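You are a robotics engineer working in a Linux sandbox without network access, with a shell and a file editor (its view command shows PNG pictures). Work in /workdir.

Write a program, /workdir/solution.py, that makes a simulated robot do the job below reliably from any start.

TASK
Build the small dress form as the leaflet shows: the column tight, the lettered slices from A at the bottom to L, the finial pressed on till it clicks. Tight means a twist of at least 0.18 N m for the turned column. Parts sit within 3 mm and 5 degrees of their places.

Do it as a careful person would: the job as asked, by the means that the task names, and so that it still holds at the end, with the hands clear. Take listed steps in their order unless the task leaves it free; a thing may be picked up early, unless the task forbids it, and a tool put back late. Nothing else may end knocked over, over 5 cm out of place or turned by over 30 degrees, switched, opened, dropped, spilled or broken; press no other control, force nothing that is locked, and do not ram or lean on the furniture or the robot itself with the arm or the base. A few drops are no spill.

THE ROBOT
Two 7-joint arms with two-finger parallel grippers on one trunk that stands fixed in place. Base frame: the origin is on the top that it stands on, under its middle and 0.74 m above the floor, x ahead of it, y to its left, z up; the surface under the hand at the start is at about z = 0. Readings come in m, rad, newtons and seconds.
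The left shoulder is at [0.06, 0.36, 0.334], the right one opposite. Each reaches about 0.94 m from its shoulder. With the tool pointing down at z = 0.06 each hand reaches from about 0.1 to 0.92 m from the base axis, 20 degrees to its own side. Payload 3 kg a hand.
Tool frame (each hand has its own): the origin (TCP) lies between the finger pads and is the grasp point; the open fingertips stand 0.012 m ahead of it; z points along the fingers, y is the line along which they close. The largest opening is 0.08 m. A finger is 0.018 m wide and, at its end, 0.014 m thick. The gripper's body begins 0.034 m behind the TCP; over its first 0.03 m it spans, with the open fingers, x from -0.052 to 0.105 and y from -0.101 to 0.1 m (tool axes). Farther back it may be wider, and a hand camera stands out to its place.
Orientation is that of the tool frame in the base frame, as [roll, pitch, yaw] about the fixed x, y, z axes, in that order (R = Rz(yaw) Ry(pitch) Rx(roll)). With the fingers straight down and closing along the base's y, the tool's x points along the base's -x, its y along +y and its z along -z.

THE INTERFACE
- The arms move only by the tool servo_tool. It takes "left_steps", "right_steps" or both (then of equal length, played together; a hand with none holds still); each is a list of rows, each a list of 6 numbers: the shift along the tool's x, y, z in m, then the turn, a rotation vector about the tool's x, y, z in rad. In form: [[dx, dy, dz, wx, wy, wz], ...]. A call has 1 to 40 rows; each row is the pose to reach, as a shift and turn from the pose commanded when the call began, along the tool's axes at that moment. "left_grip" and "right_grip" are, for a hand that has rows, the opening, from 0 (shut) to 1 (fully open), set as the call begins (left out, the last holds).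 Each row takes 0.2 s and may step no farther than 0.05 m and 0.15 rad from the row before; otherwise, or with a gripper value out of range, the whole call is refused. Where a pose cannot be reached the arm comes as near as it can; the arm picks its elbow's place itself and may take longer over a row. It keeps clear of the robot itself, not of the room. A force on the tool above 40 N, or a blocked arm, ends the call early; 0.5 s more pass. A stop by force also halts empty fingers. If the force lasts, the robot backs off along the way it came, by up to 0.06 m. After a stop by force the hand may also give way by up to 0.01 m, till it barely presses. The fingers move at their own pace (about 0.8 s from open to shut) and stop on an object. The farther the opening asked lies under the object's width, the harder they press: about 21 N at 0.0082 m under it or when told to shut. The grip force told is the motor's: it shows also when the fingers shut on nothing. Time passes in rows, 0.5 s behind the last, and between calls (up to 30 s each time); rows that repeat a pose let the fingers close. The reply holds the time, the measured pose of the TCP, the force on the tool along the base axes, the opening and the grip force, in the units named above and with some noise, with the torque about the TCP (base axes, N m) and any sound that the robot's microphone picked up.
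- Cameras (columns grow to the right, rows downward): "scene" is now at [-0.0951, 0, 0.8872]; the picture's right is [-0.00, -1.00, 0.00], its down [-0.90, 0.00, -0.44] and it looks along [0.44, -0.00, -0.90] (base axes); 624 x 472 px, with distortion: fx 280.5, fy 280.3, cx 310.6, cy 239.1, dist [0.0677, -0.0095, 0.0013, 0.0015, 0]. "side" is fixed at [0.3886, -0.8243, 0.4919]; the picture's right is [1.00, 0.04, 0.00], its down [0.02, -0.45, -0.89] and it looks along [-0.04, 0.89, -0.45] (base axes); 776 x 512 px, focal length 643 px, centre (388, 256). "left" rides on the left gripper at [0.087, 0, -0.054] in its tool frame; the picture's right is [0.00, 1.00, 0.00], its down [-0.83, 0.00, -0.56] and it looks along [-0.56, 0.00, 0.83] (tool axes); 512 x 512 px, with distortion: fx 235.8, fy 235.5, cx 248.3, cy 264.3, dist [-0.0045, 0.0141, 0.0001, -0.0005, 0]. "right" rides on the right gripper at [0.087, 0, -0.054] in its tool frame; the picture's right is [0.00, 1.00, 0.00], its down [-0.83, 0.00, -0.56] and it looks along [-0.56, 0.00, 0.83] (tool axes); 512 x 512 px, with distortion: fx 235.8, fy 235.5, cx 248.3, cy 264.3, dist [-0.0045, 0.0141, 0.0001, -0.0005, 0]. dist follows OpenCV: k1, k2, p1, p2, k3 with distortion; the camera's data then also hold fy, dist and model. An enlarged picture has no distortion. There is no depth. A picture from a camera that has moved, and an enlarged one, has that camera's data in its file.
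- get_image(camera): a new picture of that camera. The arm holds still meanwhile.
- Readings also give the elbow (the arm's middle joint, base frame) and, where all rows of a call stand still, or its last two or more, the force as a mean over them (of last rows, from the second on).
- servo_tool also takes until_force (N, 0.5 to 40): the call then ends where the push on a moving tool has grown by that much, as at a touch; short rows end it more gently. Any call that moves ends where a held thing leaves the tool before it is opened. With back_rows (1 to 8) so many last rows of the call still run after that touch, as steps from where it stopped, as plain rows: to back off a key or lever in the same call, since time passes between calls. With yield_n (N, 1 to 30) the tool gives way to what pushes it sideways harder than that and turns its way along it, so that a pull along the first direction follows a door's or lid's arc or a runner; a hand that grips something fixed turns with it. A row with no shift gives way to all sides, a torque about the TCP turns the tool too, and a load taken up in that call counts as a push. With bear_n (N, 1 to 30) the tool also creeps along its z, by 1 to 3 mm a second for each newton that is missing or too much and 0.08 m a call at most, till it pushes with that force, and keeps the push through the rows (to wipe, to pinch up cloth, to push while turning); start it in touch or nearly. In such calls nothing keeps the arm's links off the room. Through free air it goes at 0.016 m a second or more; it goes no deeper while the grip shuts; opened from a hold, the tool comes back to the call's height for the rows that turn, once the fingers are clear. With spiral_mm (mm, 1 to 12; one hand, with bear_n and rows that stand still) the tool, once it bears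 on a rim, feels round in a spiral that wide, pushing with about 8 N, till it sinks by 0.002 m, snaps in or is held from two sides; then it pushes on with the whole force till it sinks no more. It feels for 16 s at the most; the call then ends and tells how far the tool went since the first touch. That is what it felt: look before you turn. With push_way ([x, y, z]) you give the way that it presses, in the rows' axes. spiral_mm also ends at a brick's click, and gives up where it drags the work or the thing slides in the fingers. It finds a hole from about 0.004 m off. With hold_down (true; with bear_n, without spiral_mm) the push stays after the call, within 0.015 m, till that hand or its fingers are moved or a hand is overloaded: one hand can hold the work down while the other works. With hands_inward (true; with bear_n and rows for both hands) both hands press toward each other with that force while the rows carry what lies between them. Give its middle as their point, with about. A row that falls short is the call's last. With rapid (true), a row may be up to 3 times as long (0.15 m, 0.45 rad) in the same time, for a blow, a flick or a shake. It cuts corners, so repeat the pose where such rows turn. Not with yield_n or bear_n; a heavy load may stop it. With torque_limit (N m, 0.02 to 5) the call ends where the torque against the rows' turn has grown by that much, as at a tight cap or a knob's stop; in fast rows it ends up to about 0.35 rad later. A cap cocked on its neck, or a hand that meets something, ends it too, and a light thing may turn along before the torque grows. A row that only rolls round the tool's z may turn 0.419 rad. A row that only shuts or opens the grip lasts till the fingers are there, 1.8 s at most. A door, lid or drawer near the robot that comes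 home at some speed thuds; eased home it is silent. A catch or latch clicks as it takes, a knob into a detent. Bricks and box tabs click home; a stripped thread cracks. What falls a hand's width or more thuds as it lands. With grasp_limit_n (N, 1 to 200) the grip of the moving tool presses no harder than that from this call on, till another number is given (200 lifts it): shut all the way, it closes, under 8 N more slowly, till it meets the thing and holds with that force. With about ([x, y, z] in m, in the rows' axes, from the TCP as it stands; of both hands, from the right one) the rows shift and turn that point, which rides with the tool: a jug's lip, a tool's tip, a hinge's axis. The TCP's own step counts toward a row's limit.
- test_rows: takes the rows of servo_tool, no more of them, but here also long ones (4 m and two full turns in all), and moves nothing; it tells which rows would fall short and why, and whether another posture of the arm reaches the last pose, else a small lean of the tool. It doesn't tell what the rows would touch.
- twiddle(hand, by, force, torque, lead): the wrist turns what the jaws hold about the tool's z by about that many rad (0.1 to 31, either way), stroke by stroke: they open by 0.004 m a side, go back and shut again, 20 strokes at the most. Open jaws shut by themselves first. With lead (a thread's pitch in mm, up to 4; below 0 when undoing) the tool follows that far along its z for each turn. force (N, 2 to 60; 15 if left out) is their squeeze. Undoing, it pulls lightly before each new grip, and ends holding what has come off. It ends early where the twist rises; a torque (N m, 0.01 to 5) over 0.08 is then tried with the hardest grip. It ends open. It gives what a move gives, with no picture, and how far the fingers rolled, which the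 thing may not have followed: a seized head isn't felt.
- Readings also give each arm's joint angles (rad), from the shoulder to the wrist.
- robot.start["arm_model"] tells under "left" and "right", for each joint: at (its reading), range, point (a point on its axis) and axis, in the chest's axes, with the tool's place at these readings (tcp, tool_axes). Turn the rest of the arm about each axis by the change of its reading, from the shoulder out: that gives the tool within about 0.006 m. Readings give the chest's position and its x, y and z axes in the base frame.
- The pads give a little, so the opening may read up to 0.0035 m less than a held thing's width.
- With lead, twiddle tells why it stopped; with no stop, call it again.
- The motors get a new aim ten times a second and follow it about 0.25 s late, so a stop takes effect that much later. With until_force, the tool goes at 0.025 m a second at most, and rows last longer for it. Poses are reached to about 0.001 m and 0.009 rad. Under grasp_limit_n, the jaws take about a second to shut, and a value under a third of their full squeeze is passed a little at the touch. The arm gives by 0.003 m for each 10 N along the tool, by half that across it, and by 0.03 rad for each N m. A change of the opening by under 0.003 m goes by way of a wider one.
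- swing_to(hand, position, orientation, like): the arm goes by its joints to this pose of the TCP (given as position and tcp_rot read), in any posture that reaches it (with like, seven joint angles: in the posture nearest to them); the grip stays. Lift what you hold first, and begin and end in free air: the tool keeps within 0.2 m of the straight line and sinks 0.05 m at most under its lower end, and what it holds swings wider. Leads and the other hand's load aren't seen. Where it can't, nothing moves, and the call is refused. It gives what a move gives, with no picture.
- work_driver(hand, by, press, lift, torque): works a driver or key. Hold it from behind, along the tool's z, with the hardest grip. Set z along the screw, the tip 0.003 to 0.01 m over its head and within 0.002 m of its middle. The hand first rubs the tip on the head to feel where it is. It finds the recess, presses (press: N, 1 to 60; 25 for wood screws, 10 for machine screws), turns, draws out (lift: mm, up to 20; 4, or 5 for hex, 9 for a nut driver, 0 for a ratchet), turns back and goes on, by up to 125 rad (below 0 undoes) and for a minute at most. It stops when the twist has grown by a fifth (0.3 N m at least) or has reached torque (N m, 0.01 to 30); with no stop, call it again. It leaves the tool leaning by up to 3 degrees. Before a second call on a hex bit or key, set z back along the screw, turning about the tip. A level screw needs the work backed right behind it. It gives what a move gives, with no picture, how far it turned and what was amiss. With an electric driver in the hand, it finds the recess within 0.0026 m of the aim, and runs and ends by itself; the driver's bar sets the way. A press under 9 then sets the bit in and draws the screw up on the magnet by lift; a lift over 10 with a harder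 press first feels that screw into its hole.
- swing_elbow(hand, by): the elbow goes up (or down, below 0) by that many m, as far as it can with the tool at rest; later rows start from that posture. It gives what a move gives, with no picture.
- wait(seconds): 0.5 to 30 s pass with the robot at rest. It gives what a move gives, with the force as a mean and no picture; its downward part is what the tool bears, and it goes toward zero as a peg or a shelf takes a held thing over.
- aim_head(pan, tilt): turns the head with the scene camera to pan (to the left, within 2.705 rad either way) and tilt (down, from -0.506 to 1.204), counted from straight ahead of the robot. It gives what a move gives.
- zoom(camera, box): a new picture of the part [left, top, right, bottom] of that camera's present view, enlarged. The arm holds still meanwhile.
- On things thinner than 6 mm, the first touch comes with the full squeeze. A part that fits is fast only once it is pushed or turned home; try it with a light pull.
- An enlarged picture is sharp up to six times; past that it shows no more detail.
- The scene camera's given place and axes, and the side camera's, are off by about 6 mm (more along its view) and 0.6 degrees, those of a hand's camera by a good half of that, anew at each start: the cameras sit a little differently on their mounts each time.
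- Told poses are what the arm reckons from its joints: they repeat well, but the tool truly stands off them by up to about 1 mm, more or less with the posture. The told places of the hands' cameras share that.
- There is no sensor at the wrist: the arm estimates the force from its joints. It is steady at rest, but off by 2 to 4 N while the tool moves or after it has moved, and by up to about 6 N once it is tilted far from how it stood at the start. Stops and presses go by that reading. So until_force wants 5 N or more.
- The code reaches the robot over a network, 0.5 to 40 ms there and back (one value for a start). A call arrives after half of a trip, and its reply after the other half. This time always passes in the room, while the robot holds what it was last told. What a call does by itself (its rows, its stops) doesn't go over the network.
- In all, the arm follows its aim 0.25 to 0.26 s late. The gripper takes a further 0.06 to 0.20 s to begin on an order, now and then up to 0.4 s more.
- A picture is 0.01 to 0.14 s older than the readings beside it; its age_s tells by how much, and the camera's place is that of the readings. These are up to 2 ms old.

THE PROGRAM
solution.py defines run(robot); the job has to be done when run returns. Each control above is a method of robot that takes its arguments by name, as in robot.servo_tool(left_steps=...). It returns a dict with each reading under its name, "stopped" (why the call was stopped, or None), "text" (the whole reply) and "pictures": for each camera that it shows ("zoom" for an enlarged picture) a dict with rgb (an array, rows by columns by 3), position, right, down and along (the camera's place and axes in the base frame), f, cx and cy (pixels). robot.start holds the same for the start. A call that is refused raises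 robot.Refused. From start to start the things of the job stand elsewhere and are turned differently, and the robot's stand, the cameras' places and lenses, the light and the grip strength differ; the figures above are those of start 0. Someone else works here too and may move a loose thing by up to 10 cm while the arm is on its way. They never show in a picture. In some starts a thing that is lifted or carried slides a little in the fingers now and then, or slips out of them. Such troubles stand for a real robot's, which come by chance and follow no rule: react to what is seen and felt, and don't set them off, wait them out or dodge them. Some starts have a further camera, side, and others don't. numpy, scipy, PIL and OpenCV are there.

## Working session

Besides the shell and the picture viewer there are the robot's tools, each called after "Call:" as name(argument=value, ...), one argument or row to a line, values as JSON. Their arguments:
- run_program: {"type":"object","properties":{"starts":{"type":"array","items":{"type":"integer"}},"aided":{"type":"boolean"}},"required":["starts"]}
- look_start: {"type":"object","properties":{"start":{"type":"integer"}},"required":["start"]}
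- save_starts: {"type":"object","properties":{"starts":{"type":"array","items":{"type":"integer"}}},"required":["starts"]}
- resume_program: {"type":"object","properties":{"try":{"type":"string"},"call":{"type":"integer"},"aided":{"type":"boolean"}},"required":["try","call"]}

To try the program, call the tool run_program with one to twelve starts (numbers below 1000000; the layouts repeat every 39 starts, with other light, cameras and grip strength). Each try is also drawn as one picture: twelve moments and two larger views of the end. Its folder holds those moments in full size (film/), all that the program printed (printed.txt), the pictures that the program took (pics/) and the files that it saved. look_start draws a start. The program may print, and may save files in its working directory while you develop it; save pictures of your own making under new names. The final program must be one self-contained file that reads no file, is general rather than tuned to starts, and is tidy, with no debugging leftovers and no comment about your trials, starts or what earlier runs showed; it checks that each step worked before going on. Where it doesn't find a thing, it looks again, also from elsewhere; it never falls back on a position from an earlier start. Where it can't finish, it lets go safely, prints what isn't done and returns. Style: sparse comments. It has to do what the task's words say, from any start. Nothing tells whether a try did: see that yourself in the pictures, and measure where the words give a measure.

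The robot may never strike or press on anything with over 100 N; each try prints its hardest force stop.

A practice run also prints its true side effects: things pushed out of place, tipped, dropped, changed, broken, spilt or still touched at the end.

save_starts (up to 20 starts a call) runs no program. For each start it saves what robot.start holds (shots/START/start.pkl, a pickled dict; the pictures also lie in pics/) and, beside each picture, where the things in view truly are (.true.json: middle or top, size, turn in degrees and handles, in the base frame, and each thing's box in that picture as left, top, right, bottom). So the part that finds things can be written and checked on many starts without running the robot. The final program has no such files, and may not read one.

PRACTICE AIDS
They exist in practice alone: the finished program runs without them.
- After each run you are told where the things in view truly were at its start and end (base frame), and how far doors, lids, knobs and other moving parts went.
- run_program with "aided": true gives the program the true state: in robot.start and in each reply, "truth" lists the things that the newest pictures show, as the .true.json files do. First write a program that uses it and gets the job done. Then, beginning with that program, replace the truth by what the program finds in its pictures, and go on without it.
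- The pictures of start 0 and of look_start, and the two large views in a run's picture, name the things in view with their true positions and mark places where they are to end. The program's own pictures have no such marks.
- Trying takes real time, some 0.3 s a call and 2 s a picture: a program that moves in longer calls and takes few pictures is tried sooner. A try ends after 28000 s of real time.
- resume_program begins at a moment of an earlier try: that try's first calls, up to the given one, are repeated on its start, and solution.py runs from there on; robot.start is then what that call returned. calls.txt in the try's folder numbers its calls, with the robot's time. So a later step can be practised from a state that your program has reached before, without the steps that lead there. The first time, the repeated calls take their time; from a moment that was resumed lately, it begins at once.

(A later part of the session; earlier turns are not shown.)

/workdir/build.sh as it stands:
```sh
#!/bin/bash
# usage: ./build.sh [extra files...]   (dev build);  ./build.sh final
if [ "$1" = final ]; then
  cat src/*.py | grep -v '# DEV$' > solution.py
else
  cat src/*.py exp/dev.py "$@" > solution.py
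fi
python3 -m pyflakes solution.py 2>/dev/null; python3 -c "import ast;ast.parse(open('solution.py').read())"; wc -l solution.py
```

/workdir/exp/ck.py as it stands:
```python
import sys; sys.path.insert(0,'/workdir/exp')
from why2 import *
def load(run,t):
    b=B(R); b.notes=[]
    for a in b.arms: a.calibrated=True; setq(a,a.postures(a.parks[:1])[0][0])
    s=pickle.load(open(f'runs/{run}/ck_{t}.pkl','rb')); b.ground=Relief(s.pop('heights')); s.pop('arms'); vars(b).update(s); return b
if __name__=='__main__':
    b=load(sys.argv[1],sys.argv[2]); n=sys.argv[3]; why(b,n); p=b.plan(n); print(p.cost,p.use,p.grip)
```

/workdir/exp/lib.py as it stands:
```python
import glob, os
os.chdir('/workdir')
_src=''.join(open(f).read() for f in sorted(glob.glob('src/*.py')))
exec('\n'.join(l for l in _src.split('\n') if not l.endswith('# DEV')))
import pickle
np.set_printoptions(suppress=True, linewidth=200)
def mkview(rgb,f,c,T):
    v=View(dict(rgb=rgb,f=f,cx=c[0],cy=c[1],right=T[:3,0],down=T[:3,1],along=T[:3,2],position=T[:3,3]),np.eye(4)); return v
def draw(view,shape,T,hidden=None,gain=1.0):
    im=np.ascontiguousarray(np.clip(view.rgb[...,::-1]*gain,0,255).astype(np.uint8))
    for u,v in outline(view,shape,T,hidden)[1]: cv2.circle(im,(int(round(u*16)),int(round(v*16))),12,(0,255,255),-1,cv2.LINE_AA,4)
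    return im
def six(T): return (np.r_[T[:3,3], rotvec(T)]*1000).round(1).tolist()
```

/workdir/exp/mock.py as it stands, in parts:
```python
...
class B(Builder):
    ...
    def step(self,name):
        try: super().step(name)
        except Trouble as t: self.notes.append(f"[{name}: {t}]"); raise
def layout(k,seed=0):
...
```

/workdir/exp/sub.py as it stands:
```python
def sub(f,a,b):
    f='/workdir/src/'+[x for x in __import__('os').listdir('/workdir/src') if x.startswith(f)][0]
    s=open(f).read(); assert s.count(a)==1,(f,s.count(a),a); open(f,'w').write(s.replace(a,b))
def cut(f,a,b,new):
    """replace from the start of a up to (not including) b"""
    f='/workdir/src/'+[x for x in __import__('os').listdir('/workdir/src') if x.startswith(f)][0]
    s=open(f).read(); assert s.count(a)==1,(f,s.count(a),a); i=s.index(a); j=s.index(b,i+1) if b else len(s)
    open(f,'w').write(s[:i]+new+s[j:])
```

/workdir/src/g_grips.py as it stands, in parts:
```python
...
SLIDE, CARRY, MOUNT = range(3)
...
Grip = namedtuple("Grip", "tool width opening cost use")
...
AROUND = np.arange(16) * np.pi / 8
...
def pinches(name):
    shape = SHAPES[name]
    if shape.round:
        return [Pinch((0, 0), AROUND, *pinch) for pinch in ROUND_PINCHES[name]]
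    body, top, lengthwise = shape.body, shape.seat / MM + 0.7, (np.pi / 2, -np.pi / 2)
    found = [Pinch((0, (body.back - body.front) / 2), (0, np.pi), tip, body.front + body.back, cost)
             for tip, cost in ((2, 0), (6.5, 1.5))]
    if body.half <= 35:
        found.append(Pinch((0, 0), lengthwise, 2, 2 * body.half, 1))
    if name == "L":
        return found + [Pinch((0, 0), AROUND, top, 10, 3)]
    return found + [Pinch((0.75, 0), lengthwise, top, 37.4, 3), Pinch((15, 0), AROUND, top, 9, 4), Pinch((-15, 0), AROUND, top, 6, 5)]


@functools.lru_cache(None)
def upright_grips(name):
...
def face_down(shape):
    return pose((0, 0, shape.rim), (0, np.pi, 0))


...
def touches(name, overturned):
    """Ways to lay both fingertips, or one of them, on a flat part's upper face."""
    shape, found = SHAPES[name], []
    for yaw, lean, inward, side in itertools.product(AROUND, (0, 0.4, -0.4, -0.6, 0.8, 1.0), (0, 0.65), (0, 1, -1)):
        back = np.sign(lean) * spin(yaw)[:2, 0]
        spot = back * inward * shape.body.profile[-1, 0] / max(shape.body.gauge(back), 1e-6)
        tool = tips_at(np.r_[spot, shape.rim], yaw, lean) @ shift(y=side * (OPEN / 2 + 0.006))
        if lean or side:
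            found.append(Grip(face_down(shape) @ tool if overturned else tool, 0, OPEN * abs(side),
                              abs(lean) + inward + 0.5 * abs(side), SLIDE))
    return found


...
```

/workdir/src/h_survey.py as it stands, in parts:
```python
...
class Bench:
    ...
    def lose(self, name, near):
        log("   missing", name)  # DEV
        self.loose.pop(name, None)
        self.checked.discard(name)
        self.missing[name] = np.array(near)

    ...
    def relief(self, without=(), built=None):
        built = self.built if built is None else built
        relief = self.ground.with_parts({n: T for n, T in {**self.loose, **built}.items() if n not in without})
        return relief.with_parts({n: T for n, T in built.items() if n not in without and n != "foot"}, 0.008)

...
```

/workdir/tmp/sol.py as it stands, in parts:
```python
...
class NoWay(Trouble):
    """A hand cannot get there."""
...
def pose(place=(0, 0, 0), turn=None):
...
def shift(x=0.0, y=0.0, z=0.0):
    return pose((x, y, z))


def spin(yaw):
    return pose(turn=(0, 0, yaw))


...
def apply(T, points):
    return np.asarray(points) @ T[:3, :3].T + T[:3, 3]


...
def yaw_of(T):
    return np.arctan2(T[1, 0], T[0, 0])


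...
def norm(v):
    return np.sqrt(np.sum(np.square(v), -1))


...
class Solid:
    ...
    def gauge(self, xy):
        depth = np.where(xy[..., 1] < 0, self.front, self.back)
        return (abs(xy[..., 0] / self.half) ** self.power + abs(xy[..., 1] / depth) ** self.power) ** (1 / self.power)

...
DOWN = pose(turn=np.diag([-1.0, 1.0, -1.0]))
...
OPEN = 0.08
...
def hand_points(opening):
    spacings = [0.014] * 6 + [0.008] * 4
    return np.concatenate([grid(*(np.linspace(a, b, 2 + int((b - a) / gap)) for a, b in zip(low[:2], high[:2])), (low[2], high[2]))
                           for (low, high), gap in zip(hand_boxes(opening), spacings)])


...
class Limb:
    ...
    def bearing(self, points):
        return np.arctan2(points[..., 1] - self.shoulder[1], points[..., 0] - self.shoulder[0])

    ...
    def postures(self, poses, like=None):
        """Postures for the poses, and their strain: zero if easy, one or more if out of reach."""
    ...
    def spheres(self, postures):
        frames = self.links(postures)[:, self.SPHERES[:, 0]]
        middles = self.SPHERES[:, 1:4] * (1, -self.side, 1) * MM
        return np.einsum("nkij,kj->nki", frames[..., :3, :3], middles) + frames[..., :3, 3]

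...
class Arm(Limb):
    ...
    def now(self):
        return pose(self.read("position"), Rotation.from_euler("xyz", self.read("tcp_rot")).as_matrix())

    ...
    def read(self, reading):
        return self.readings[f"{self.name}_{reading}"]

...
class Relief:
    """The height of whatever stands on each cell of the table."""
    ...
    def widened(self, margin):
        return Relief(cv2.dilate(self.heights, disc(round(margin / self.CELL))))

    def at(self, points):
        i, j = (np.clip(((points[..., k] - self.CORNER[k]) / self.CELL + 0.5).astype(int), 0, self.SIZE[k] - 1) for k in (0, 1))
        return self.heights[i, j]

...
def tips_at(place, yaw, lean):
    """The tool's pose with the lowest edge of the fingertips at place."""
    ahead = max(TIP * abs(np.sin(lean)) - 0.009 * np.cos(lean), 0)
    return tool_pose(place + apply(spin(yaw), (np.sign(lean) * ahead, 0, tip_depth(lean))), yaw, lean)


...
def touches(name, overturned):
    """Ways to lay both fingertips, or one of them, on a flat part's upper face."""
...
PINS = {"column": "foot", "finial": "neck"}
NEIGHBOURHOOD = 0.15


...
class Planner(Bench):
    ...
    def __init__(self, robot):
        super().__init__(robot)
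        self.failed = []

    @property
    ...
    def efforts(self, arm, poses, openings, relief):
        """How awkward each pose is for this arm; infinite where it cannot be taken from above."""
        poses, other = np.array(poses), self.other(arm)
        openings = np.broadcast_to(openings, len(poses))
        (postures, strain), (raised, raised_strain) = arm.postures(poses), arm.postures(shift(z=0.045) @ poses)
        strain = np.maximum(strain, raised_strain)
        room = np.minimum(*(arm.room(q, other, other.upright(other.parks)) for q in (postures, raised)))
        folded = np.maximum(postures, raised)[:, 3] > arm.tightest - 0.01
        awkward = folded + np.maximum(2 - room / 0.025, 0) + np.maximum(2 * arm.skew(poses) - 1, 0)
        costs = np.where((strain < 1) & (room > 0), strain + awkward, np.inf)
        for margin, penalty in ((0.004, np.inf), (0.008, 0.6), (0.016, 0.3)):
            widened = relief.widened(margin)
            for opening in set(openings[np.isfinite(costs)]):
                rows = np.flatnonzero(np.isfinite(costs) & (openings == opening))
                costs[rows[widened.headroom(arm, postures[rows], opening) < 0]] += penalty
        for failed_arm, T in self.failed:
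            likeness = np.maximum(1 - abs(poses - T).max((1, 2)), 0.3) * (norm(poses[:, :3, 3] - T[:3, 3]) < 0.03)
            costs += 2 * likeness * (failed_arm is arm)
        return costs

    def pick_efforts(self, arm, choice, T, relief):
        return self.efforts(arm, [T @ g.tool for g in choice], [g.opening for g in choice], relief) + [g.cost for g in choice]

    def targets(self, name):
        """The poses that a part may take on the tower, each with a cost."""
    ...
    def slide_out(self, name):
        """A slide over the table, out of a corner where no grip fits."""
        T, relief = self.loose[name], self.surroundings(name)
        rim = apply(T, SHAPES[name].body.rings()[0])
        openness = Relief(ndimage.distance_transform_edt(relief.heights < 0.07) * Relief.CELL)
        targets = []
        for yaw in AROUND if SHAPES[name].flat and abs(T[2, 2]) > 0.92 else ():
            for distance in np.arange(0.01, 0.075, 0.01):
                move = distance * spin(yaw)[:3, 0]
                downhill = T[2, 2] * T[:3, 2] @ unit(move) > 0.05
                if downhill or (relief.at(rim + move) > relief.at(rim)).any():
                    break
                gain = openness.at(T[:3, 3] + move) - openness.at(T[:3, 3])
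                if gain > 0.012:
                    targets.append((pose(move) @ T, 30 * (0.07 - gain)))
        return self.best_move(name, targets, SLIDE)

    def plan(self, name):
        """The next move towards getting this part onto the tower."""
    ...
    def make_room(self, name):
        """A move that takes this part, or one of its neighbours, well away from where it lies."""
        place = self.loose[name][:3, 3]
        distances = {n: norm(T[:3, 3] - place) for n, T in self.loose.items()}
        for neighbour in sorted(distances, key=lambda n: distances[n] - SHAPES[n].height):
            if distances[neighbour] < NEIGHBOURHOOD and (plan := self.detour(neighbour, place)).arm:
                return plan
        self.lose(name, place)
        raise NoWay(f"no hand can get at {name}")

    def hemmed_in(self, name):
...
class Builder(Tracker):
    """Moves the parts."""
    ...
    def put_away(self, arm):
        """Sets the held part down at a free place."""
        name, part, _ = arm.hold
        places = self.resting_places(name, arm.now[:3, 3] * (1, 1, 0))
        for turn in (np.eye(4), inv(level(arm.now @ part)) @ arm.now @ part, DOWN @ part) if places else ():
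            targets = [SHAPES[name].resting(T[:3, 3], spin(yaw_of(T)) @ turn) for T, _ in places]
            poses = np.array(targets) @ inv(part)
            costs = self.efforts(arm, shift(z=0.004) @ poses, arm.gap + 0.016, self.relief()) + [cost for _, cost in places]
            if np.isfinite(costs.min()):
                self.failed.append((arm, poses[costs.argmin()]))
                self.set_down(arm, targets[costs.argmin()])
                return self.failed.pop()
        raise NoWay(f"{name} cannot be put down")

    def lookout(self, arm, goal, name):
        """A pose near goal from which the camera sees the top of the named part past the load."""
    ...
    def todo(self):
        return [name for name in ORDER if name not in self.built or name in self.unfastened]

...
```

```bash
cd /workdir && cat > /tmp/w.py <<'EOF'
import sys; sys.path.insert(0,'/workdir/exp')
from ck import *
b=load('033_start93','644.0'); n='ring'; p=b.loose[n][:3,3]
arm=b.arms[0]; rel=b.relief([n]).widened(.004)
for yaw in (-1.77,-1.57,-1.37):
    for lean in (-0.1,-0.2,-0.3,-0.4,-0.5,-0.6):
        P=tips_at(p+(0,0,0.008),yaw,lean)@shift(y=-0.046); q,s=arm.postures([P])
        hand=hand_points(0.08); pts=apply(P,hand); h=pts[:,2]-rel.at(pts)
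        w=arm.spheres(q)[0,arm.WRIST,None]+arm.RADII[arm.WRIST,None,None]*rel.BOWL; hw=w[...,2]-rel.at(w); i=np.unravel_index(hw.argmin(),hw.shape)
        print(yaw,lean,round(s[0],2),'hand',h.min().round(3),hand[h.argmin()].round(3),pts[h.argmin()].round(3),'wrist',i[0],hw.min().round(3),w[i].round(3))
EOF
python3 /tmp/w.py; ls runs/033_start93/m11[12]*; grep -n "ring" runs/018_start15/log.txt | head -8 | cut -c1-120
```

```text
-1.77 -0.1 0.05 hand -0.074 [-0.054  0.018 -0.04 ] [0.628 0.255 0.066] wrist 6 0.12 [0.646 0.336 0.12 ]
-1.77 -0.2 0.1 hand -0.019 [-0.054 -0.006 -0.04 ] [0.606 0.264 0.071] wrist 6 0.119 [0.648 0.349 0.119]
-1.77 -0.3 0.15 hand -0.004 [-0.054 -0.006 -0.04 ] [0.607 0.269 0.076] wrist 3 0.115 [0.591 0.259 0.205]
-1.77 -0.4 0.19 hand 0.008 [ 0.009 -0.054  0.012] [0.568 0.321 0.008] wrist 4 0.082 [0.633 0.448 0.229]
-1.77 -0.5 0.23 hand -1.879 [ 0.032  0.102 -0.13 ] [0.739 0.375 0.121] wrist 4 0.003 [0.654 0.452 0.199]
-1.77 -0.6 0.27 hand -1.888 [ 0.032  0.102 -0.13 ] [0.74  0.385 0.112] wrist 4 -0.047 [0.69  0.466 0.205]
-1.57 -0.1 0.05 hand -0.095 [-0.054  0.018 -0.04 ] [0.638 0.248 0.066] wrist 6 0.068 [0.6   0.274 0.138]
-1.57 -0.2 0.1 hand -0.09 [-0.054  0.018 -0.04 ] [0.638 0.253 0.071] wrist 3 0.116 [0.59  0.247 0.216]
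-1.57 -0.3 0.15 hand -0.078 [-0.054  0.018 -0.04 ] [0.638 0.258 0.076] wrist 6 0.116 [0.642 0.354 0.116]
-1.57 -0.4 0.19 hand -0.01 [-0.054 -0.018 -0.04 ] [0.602 0.264 0.08 ] wrist 6 0.112 [0.642 0.367 0.112]
-1.57 -0.5 0.23 hand 0.003 [-0.054 -0.018 -0.04 ] [0.602 0.269 0.083] wrist 4 0.05 [0.641 0.459 0.218]
-1.57 -0.6 0.26 hand 0.003 [ 0.1   -0.015 -0.045] [0.605 0.406 0.003] wrist 5 -0.003 [0.64  0.45  0.165]
-1.37 -0.1 0.05 hand -0.117 [-0.044  0.018 -0.04 ] [0.646 0.253 0.065] wrist 6 0.04 [0.617 0.254 0.159]
-1.37 -0.2 0.09 hand -0.111 [-0.054  0.018 -0.04 ] [0.647 0.248 0.071] wrist 6 0.119 [0.637 0.331 0.119]
-1.37 -0.3 0.13 hand -0.106 [-0.054  0.018 -0.04 ] [0.646 0.253 0.076] wrist 6 0.116 [0.635 0.344 0.116]
-1.37 -0.4 0.15 hand -0.067 [-0.054  0.006 -0.04 ] [0.633 0.256 0.08 ] wrist 6 0.111 [0.632 0.357 0.111]
-1.37 -0.5 0.17 hand -0.039 [-0.009 -0.04   0.012] [0.584 0.267 0.016] wrist 4 0.099 [0.618 0.447 0.218]
-1.37 -0.6 0.17 hand -0.037 [-0.009 -0.04   0.012] [0.584 0.267 0.018] wrist 4 0.058 [0.634 0.448 0.205]
runs/033_start93/m111_ring.jpg
runs/033_start93/m112_ring.jpg
26:[   45]    patch red 756 [0.657 0.301] {'ring': 0.71}
32:[   58] found {'finial': 0.71, 'D': 0.81, 'J': 0.85, 'F': 0.78, 'B': 0.74, 'H': 0.83, 'column': 0.72, 'L': 0.82, 'hip
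607:[  928] STEP ring t 625.9
608:[  929] PLAN ring left 9.3 grip 1.8 lean 0.6 use 0 [619.9, 315.6, -0.3] yaw -6.0 up [0.0, 0.0, 1.0]
613:[  943]    measure 108 ring 0.82 [665.9, 297.8, -0.1] yaw -6.0 up [0.003, -0.003, 1.0] moved [-0.3, 1.3, 0.2, 2.4, 2
617:[  948]    missing ring
621:[  954] STEP ring t 645.9
624:[  961]    measure 109 ring 0.74 [623.0, 316.0, -3.2] yaw 0.0 up [0.0, 0.0, 1.0] moved [3.8, 1.0, -3.2, -0.1, 0.2, 0
```

```bash
cd /workdir && cat > /tmp/e.py <<'EOF'
exec(open('/workdir/exp/sub.py').read())
cut('g', '''    for yaw, lean, inward, side in itertools.product(AROUND, (0, 0.4''', '''    return found


@functools.lru_cache(None)
def toppled_grips''', '''    leans = (0, 0.25, -0.25, 0.4, -0.4, -0.6, 0.8, 1.0)
    for yaw, lean, side in itertools.product(AROUND, leans, (0, 1, -1)):
        # The touch is in the middle of the face, or on the hand's side of it.
        for way in sorted({(0, 0), (np.sign(lean), 0), (np.sign(lean), side)}) if lean or side else ():
            back = spin(yaw)[:2, :2] @ way
            spot = 0.65 * back * shape.body.profile[-1, 0] / max(shape.body.gauge(back), 1e-6)
            tool = tips_at(np.r_[spot, shape.rim], yaw, lean) @ shift(y=side * (OPEN / 2 + 0.006))
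            found.append(Grip(face_down(shape) @ tool if overturned else tool, 0, OPEN * abs(side),
                              abs(lean) + 0.65 * norm(way) + 0.5 * abs(side), SLIDE))
''')
sub('i', '''        self.failed = []
''', '''        self.failed, self.least_gap = [], LEAST_GAP
''')
sub('i', '''NEIGHBOURHOOD = 0.15
''', '''NEIGHBOURHOOD, LEAST_GAP = 0.15, 0.004
''')
sub('i', '((0.004, np.inf),', '((self.least_gap, np.inf),')
sub('i', '''        self.lose(name, place)
        raise NoWay(f"no hand''', '''        self.lose(name, place)
        self.least_gap = 0
        raise NoWay(f"no hand''')
sub('k', '''            self.failed.pop()

    def back_off''', '''            self.failed.pop()
            self.least_gap = LEAST_GAP

    def back_off''')
EOF
python3 /tmp/e.py; ./build.sh; sed -n '/^def touches/,/^def toppled_grips/p' src/g_grips.py; cat > /tmp/w.py <<'EOF'
import sys; sys.path.insert(0,'/workdir/exp')
from ck import *
n='ring'
for dx,dy in ((0,0),(0.006,0),(0,-0.006),(0.006,-0.006),(0.012,-0.012),(0.02,0),(0.02,0.02),(0,-0.02)):
    b=load('033_start93','644.0'); b.loose[n]=shift(dx,dy)@b.loose[n]; r=[]
    for b.least_gap in (0.004,0):
        t=time.time(); p=b.plan(n); r.append((round(p.cost,1), p.arm and (p.target-b.loose[n])[:2,3].round(3), round(time.time()-t,1)))
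    print(dx,dy,r)
EOF
python3 /tmp/w.py
```

```text
2065 solution.py
def touches(name, overturned):
    """Ways to lay both fingertips, or one of them, on a flat part's upper face."""
    shape, found = SHAPES[name], []
    leans = (0, 0.25, -0.25, 0.4, -0.4, -0.6, 0.8, 1.0)
    for yaw, lean, side in itertools.product(AROUND, leans, (0, 1, -1)):
        # The touch is in the middle of the face, or on the hand's side of it.
        for way in sorted({(0, 0), (np.sign(lean), 0), (np.sign(lean), side)}) if lean or side else ():
            back = spin(yaw)[:2, :2] @ way
            spot = 0.65 * back * shape.body.profile[-1, 0] / max(shape.body.gauge(back), 1e-6)
            tool = tips_at(np.r_[spot, shape.rim], yaw, lean) @ shift(y=side * (OPEN / 2 + 0.006))
            found.append(Grip(face_down(shape) @ tool if overturned else tool, 0, OPEN * abs(side),
                              abs(lean) + 0.65 * norm(way) + 0.5 * abs(side), SLIDE))
    return found


@functools.lru_cache(None)
def toppled_grips(name):
0 0 [(inf, None, 2.4), (10.2, array([0.004, 0.009]), 2.3)]
0.006 0 [(inf, None, 2.0), (10.2, array([0.004, 0.009]), 2.3)]
0 -0.006 [(inf, None, 2.2), (10.6, array([-0.014,  0.014]), 2.2)]
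0.006 -0.006 [(inf, None, 2.0), (inf, None, 1.9)]
0.012 -0.012 [(inf, None, 2.0), (10.0, array([0.  , 0.02]), 1.9)]
0.02 0 [(inf, None, 1.8), (inf, None, 1.9)]
0.02 0.02 [(10.3, array([-0.055,  0.023]), 2.0), (9.5, array([-0.037,  0.015]), 2.0)]
0 -0.02 [(inf, None, 2.1), (11.0, array([-0.021,  0.021]), 2.0)]
```

```bash
cd /workdir && cat > /tmp/w2.py <<'EOF'
import sys; sys.path.insert(0,'/workdir/exp')
from ck import *
b=load('033_start93','644.0'); n='ring'; p=b.loose[n][:3,3]
print('   ',*[f'{y*1000:3.0f}' for y in np.arange(0.244,0.285,0.004)])
for x in np.arange(0.54,0.68,0.008): print(f'{x*1000:3.0f}',*[f'{b.ground.at(np.array([x,y]))*1000:3.0f}' for y in np.arange(0.244,0.285,0.004)])
arm=b.arms[0]; rel=b.relief([n]).widened(.004)
T=b.loose[n]=pose(p)@spin(b.arms[0].bearing(p))
gs=touches(n,False); c=b.pick_efforts(arm,gs,T,b.relief([n]))
for k in np.flatnonzero(np.isfinite(c)):
    P0=T@gs[k].tool; print(round(yaw_of(P0@DOWN),2),round(np.arcsin(P0[2,0]),2),round(gs[k].cost,2),round(c[k],2))
    for mv in ((-0.037,0.015),(-0.02,0.02)):
        P=shift(*mv)@P0; q,s=arm.postures([P])
        hand=hand_points(0.08); pts=apply(P,hand); h=pts[:,2]-rel.at(pts)
        w=arm.spheres(q)[0,arm.WRIST,None]+arm.RADII[arm.WRIST,None,None]*rel.BOWL; hw=w[...,2]-rel.at(w); i=np.unravel_index(hw.argmin(),hw.shape)
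        print('   ',mv,round(s[0],2),'hand',h.min().round(3),hand[h.argmin()].round(3),pts[h.argmin()].round(3),'wrist',i[0],hw.min().round(3),w[i].round(3))
EOF
python3 /tmp/w2.py
```

```text
    244 248 252 256 260 264 268 272 276 280 284
540   0   0   0   0   0   0   0   0   0   0   0
548   0   0   0   0   0   0   0   0   0   0   0
556  14  14  35  30  20   0   0   0   0   0   0
564  28  28  50  40  30  25   0   0   0   0   0
572  42  42  65  55  45  35   0   0   0   0   0
580  56  56  75  65  55  50   0   0   0   0   0
588  70  70  90  80  70  60   0   0   0   0   0
596  84  84 100 100  90  75   0   0   0   0   0
604  98  98  98  90  90  90  80   0   0   0   0
612 112 112 112   0   0   0   0   0   0   0   0
620 126 126 126   0   0   0   0   0   0   0   0
628 140 140 140   0   0   0   0   0   0   0   0
636 154 154 154   0   0   0   0   0   0   0   0
644 168 168 168   0   0   0   0   0   0   0   0
652 182 182 182   0   0   0   0   0   0   0   0
660 196 196 196   0   0   0   0   0   0   0   0
668 210 210 210   0   0   0   0   0   0   0   0
676 224 224 224   0   0   0   0   0   0   0   0
-1.67 -0.25 1.4 2.45
    (-0.037, 0.015) 0.14 hand -0.046 [ 0.112  0.015 -0.082] [0.612 0.452 0.073] wrist 6 0.117 [0.61  0.376 0.117]
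    (-0.02, 0.02) 0.13 hand -0.099 [ 0.112  0.015 -0.056] [0.628 0.451 0.048] wrist 6 0.117 [0.627 0.381 0.117]
-1.67 -0.4 1.82 3.29
    (-0.037, 0.015) 0.21 hand -0.068 [ 0.112  0.015 -0.056] [0.605 0.447 0.03 ] wrist 6 0.112 [0.606 0.393 0.112]
    (-0.02, 0.02) 0.21 hand -0.11 [ 0.112  0.015 -0.056] [0.622 0.452 0.03 ] wrist 5 0.051 [0.623 0.446 0.184]
-1.67 -0.4 0.9 2.36
    (-0.037, 0.015) 0.21 hand -0.065 [ 0.112  0.015 -0.082] [0.612 0.45  0.054] wrist 4 0.11 [0.614 0.456 0.229]
    (-0.02, 0.02) 0.2 hand -0.093 [ 0.112  0.015 -0.082] [0.629 0.455 0.054] wrist 4 0.075 [0.631 0.461 0.229]
```

```bash
cd /workdir && cat > /tmp/e.py <<'EOF'
exec(open('/workdir/exp/sub.py').read())
sub('i', '''        openness = Relief(ndimage.distance_transform_edt(relief.heights < 0.07) * Relief.CELL)
''', '''        low = (relief.heights < 0.07).astype(np.float32)
        openness = Relief(ndimage.distance_transform_edt(low) * Relief.CELL + 0.2 * cv2.GaussianBlur(low, (0, 0), 20))
''')
sub('i', '''                if gain > 0.012:
                    targets.append((pose(move) @ T, 30 * (0.07 - gain)))''', '''                if gain > 0.02:
                    targets.append((pose(move) @ T, 20 * (0.11 - gain)))''')
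EOF
python3 /tmp/e.py; ./build.sh; python3 /tmp/w.py; V=1 python3 exp/mock.py 0 15 37 6 38
```

```text
2066 solution.py
0 0 [(inf, None, 2.2), (10.3, array([-0.018,  0.008]), 2.1)]
0.006 0 [(10.3, array([-0.07,  0.  ]), 2.1), (9.9, array([-0.07,  0.  ]), 2.1)]
0 -0.006 [(11.0, array([-0.07,  0.  ]), 1.9), (10.5, array([-0.037,  0.015]), 2.0)]
0.006 -0.006 [(10.9, array([-0.07,  0.  ]), 2.0), (10.9, array([-0.07,  0.  ]), 1.9)]
0.012 -0.012 [(inf, None, 1.9), (9.8, array([-0.055,  0.023]), 2.1)]
0.02 0 [(inf, None, 2.0), (inf, None, 1.9)]
0.02 0.02 [(9.8, array([-0.065,  0.027]), 2.0), (9.0, array([-0.065,  0.027]), 2.0)]
0 -0.02 [(inf, None, 1.9), (10.5, array([-0.037,  0.015]), 1.7)]
15r ok sw130 G r1.4/0.0* hip r6.6/0.0* A l5.0/0.0* B r6.5/0.6* neck l2.5/0.9 LOOK [ring: no hand can get at ring] ring l10.3/0.3D ring l8.4/0.0D
37r FAIL hip [0.489 0.452] -63 foot [0.342 0.43 ] sw33 A l0.4/0.0* K l3.3/0.8* collar l2.2/0.0 [collar: the left hand fell short] [column: the left hand fell short]x15
6r FAIL hip [0.49  0.446] -76 foot [0.355 0.445] sw17 [column: the left hand fell short]x15
38r ok sw128 hip l5.8/0.2* C r5.9/0.2D D l1.7/0.2 finial l10.2/0.9*
```

```bash
cd /workdir && cat exp/lib.py | head -20; mv src src_new && cp -r old/src_ctx7 src && ./build.sh && V=1 python3 exp/mock.py 0 37 6; rm -r src; mv src_new src; ./build.sh; cat > /tmp/w3.py <<'EOF'
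import sys; sys.path.insert(0,'/workdir/exp')
from mock import *
import traceback
np.set_printoptions(suppress=True,precision=3)
b,_=layout(6,0)
for _ in range(8):
    try: Builder.step(b,b.todo()[0])
    except Trouble: traceback.print_exc(); print(b.arms[0].posture,b.arms[0].now[:3,3],b.arms[0].ranges); break
EOF
python3 /tmp/w3.py 2>&1 | grep -v "\^\^\|~~"
```

```text
import glob, os
os.chdir('/workdir')
_src=''.join(open(f).read() for f in sorted(glob.glob('src/*.py')))
exec('\n'.join(l for l in _src.split('\n') if not l.endswith('# DEV')))
import pickle
np.set_printoptions(suppress=True, linewidth=200)
def mkview(rgb,f,c,T):
    v=View(dict(rgb=rgb,f=f,cx=c[0],cy=c[1],right=T[:3,0],down=T[:3,1],along=T[:3,2],position=T[:3,3]),np.eye(4)); return v
def draw(view,shape,T,hidden=None,gain=1.0):
    im=np.ascontiguousarray(np.clip(view.rgb[...,::-1]*gain,0,255).astype(np.uint8))
    for u,v in outline(view,shape,T,hidden)[1]: cv2.circle(im,(int(round(u*16)),int(round(v*16))),12,(0,255,255),-1,cv2.LINE_AA,4)
    return im
def six(T): return (np.r_[T[:3,3], rotvec(T)]*1000).round(1).tolist()
2058 solution.py
37r FAIL hip [0.489 0.452] -63 foot [0.342 0.43 ] sw33 A l0.4/0.0* K l3.3/0.8* collar l2.2/0.0 [collar: the left hand fell short] [column: the left hand fell short]x15
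6r FAIL hip [0.49  0.446] -76 foot [0.355 0.445] sw17 [column: the left hand fell short]x15
2066 solution.py
Traceback (most recent call last):
  File "/tmp/w3.py", line 7, in <module>
    try: Builder.step(b,b.todo()[0])
  File "<string>", line 1956, in step
  File "<string>", line 1875, in screw
  File "<string>", line 1206, in travel
  File "<string>", line 1198, in move
  File "<string>", line 777, in go
  File "<string>", line 764, in expect
mock.NoWay: the left hand fell short
[-0.282 -0.303  0.     2.991  0.     0.454  1.415] [0.362 0.448 0.144] [[-2.862  2.862]
 [-1.728  1.728]
 [-2.862  2.862]
 [ 0.105  3.037]
 [-2.862  2.862]
 [-0.576  3.124]
 [-3.648  2.077]]
```

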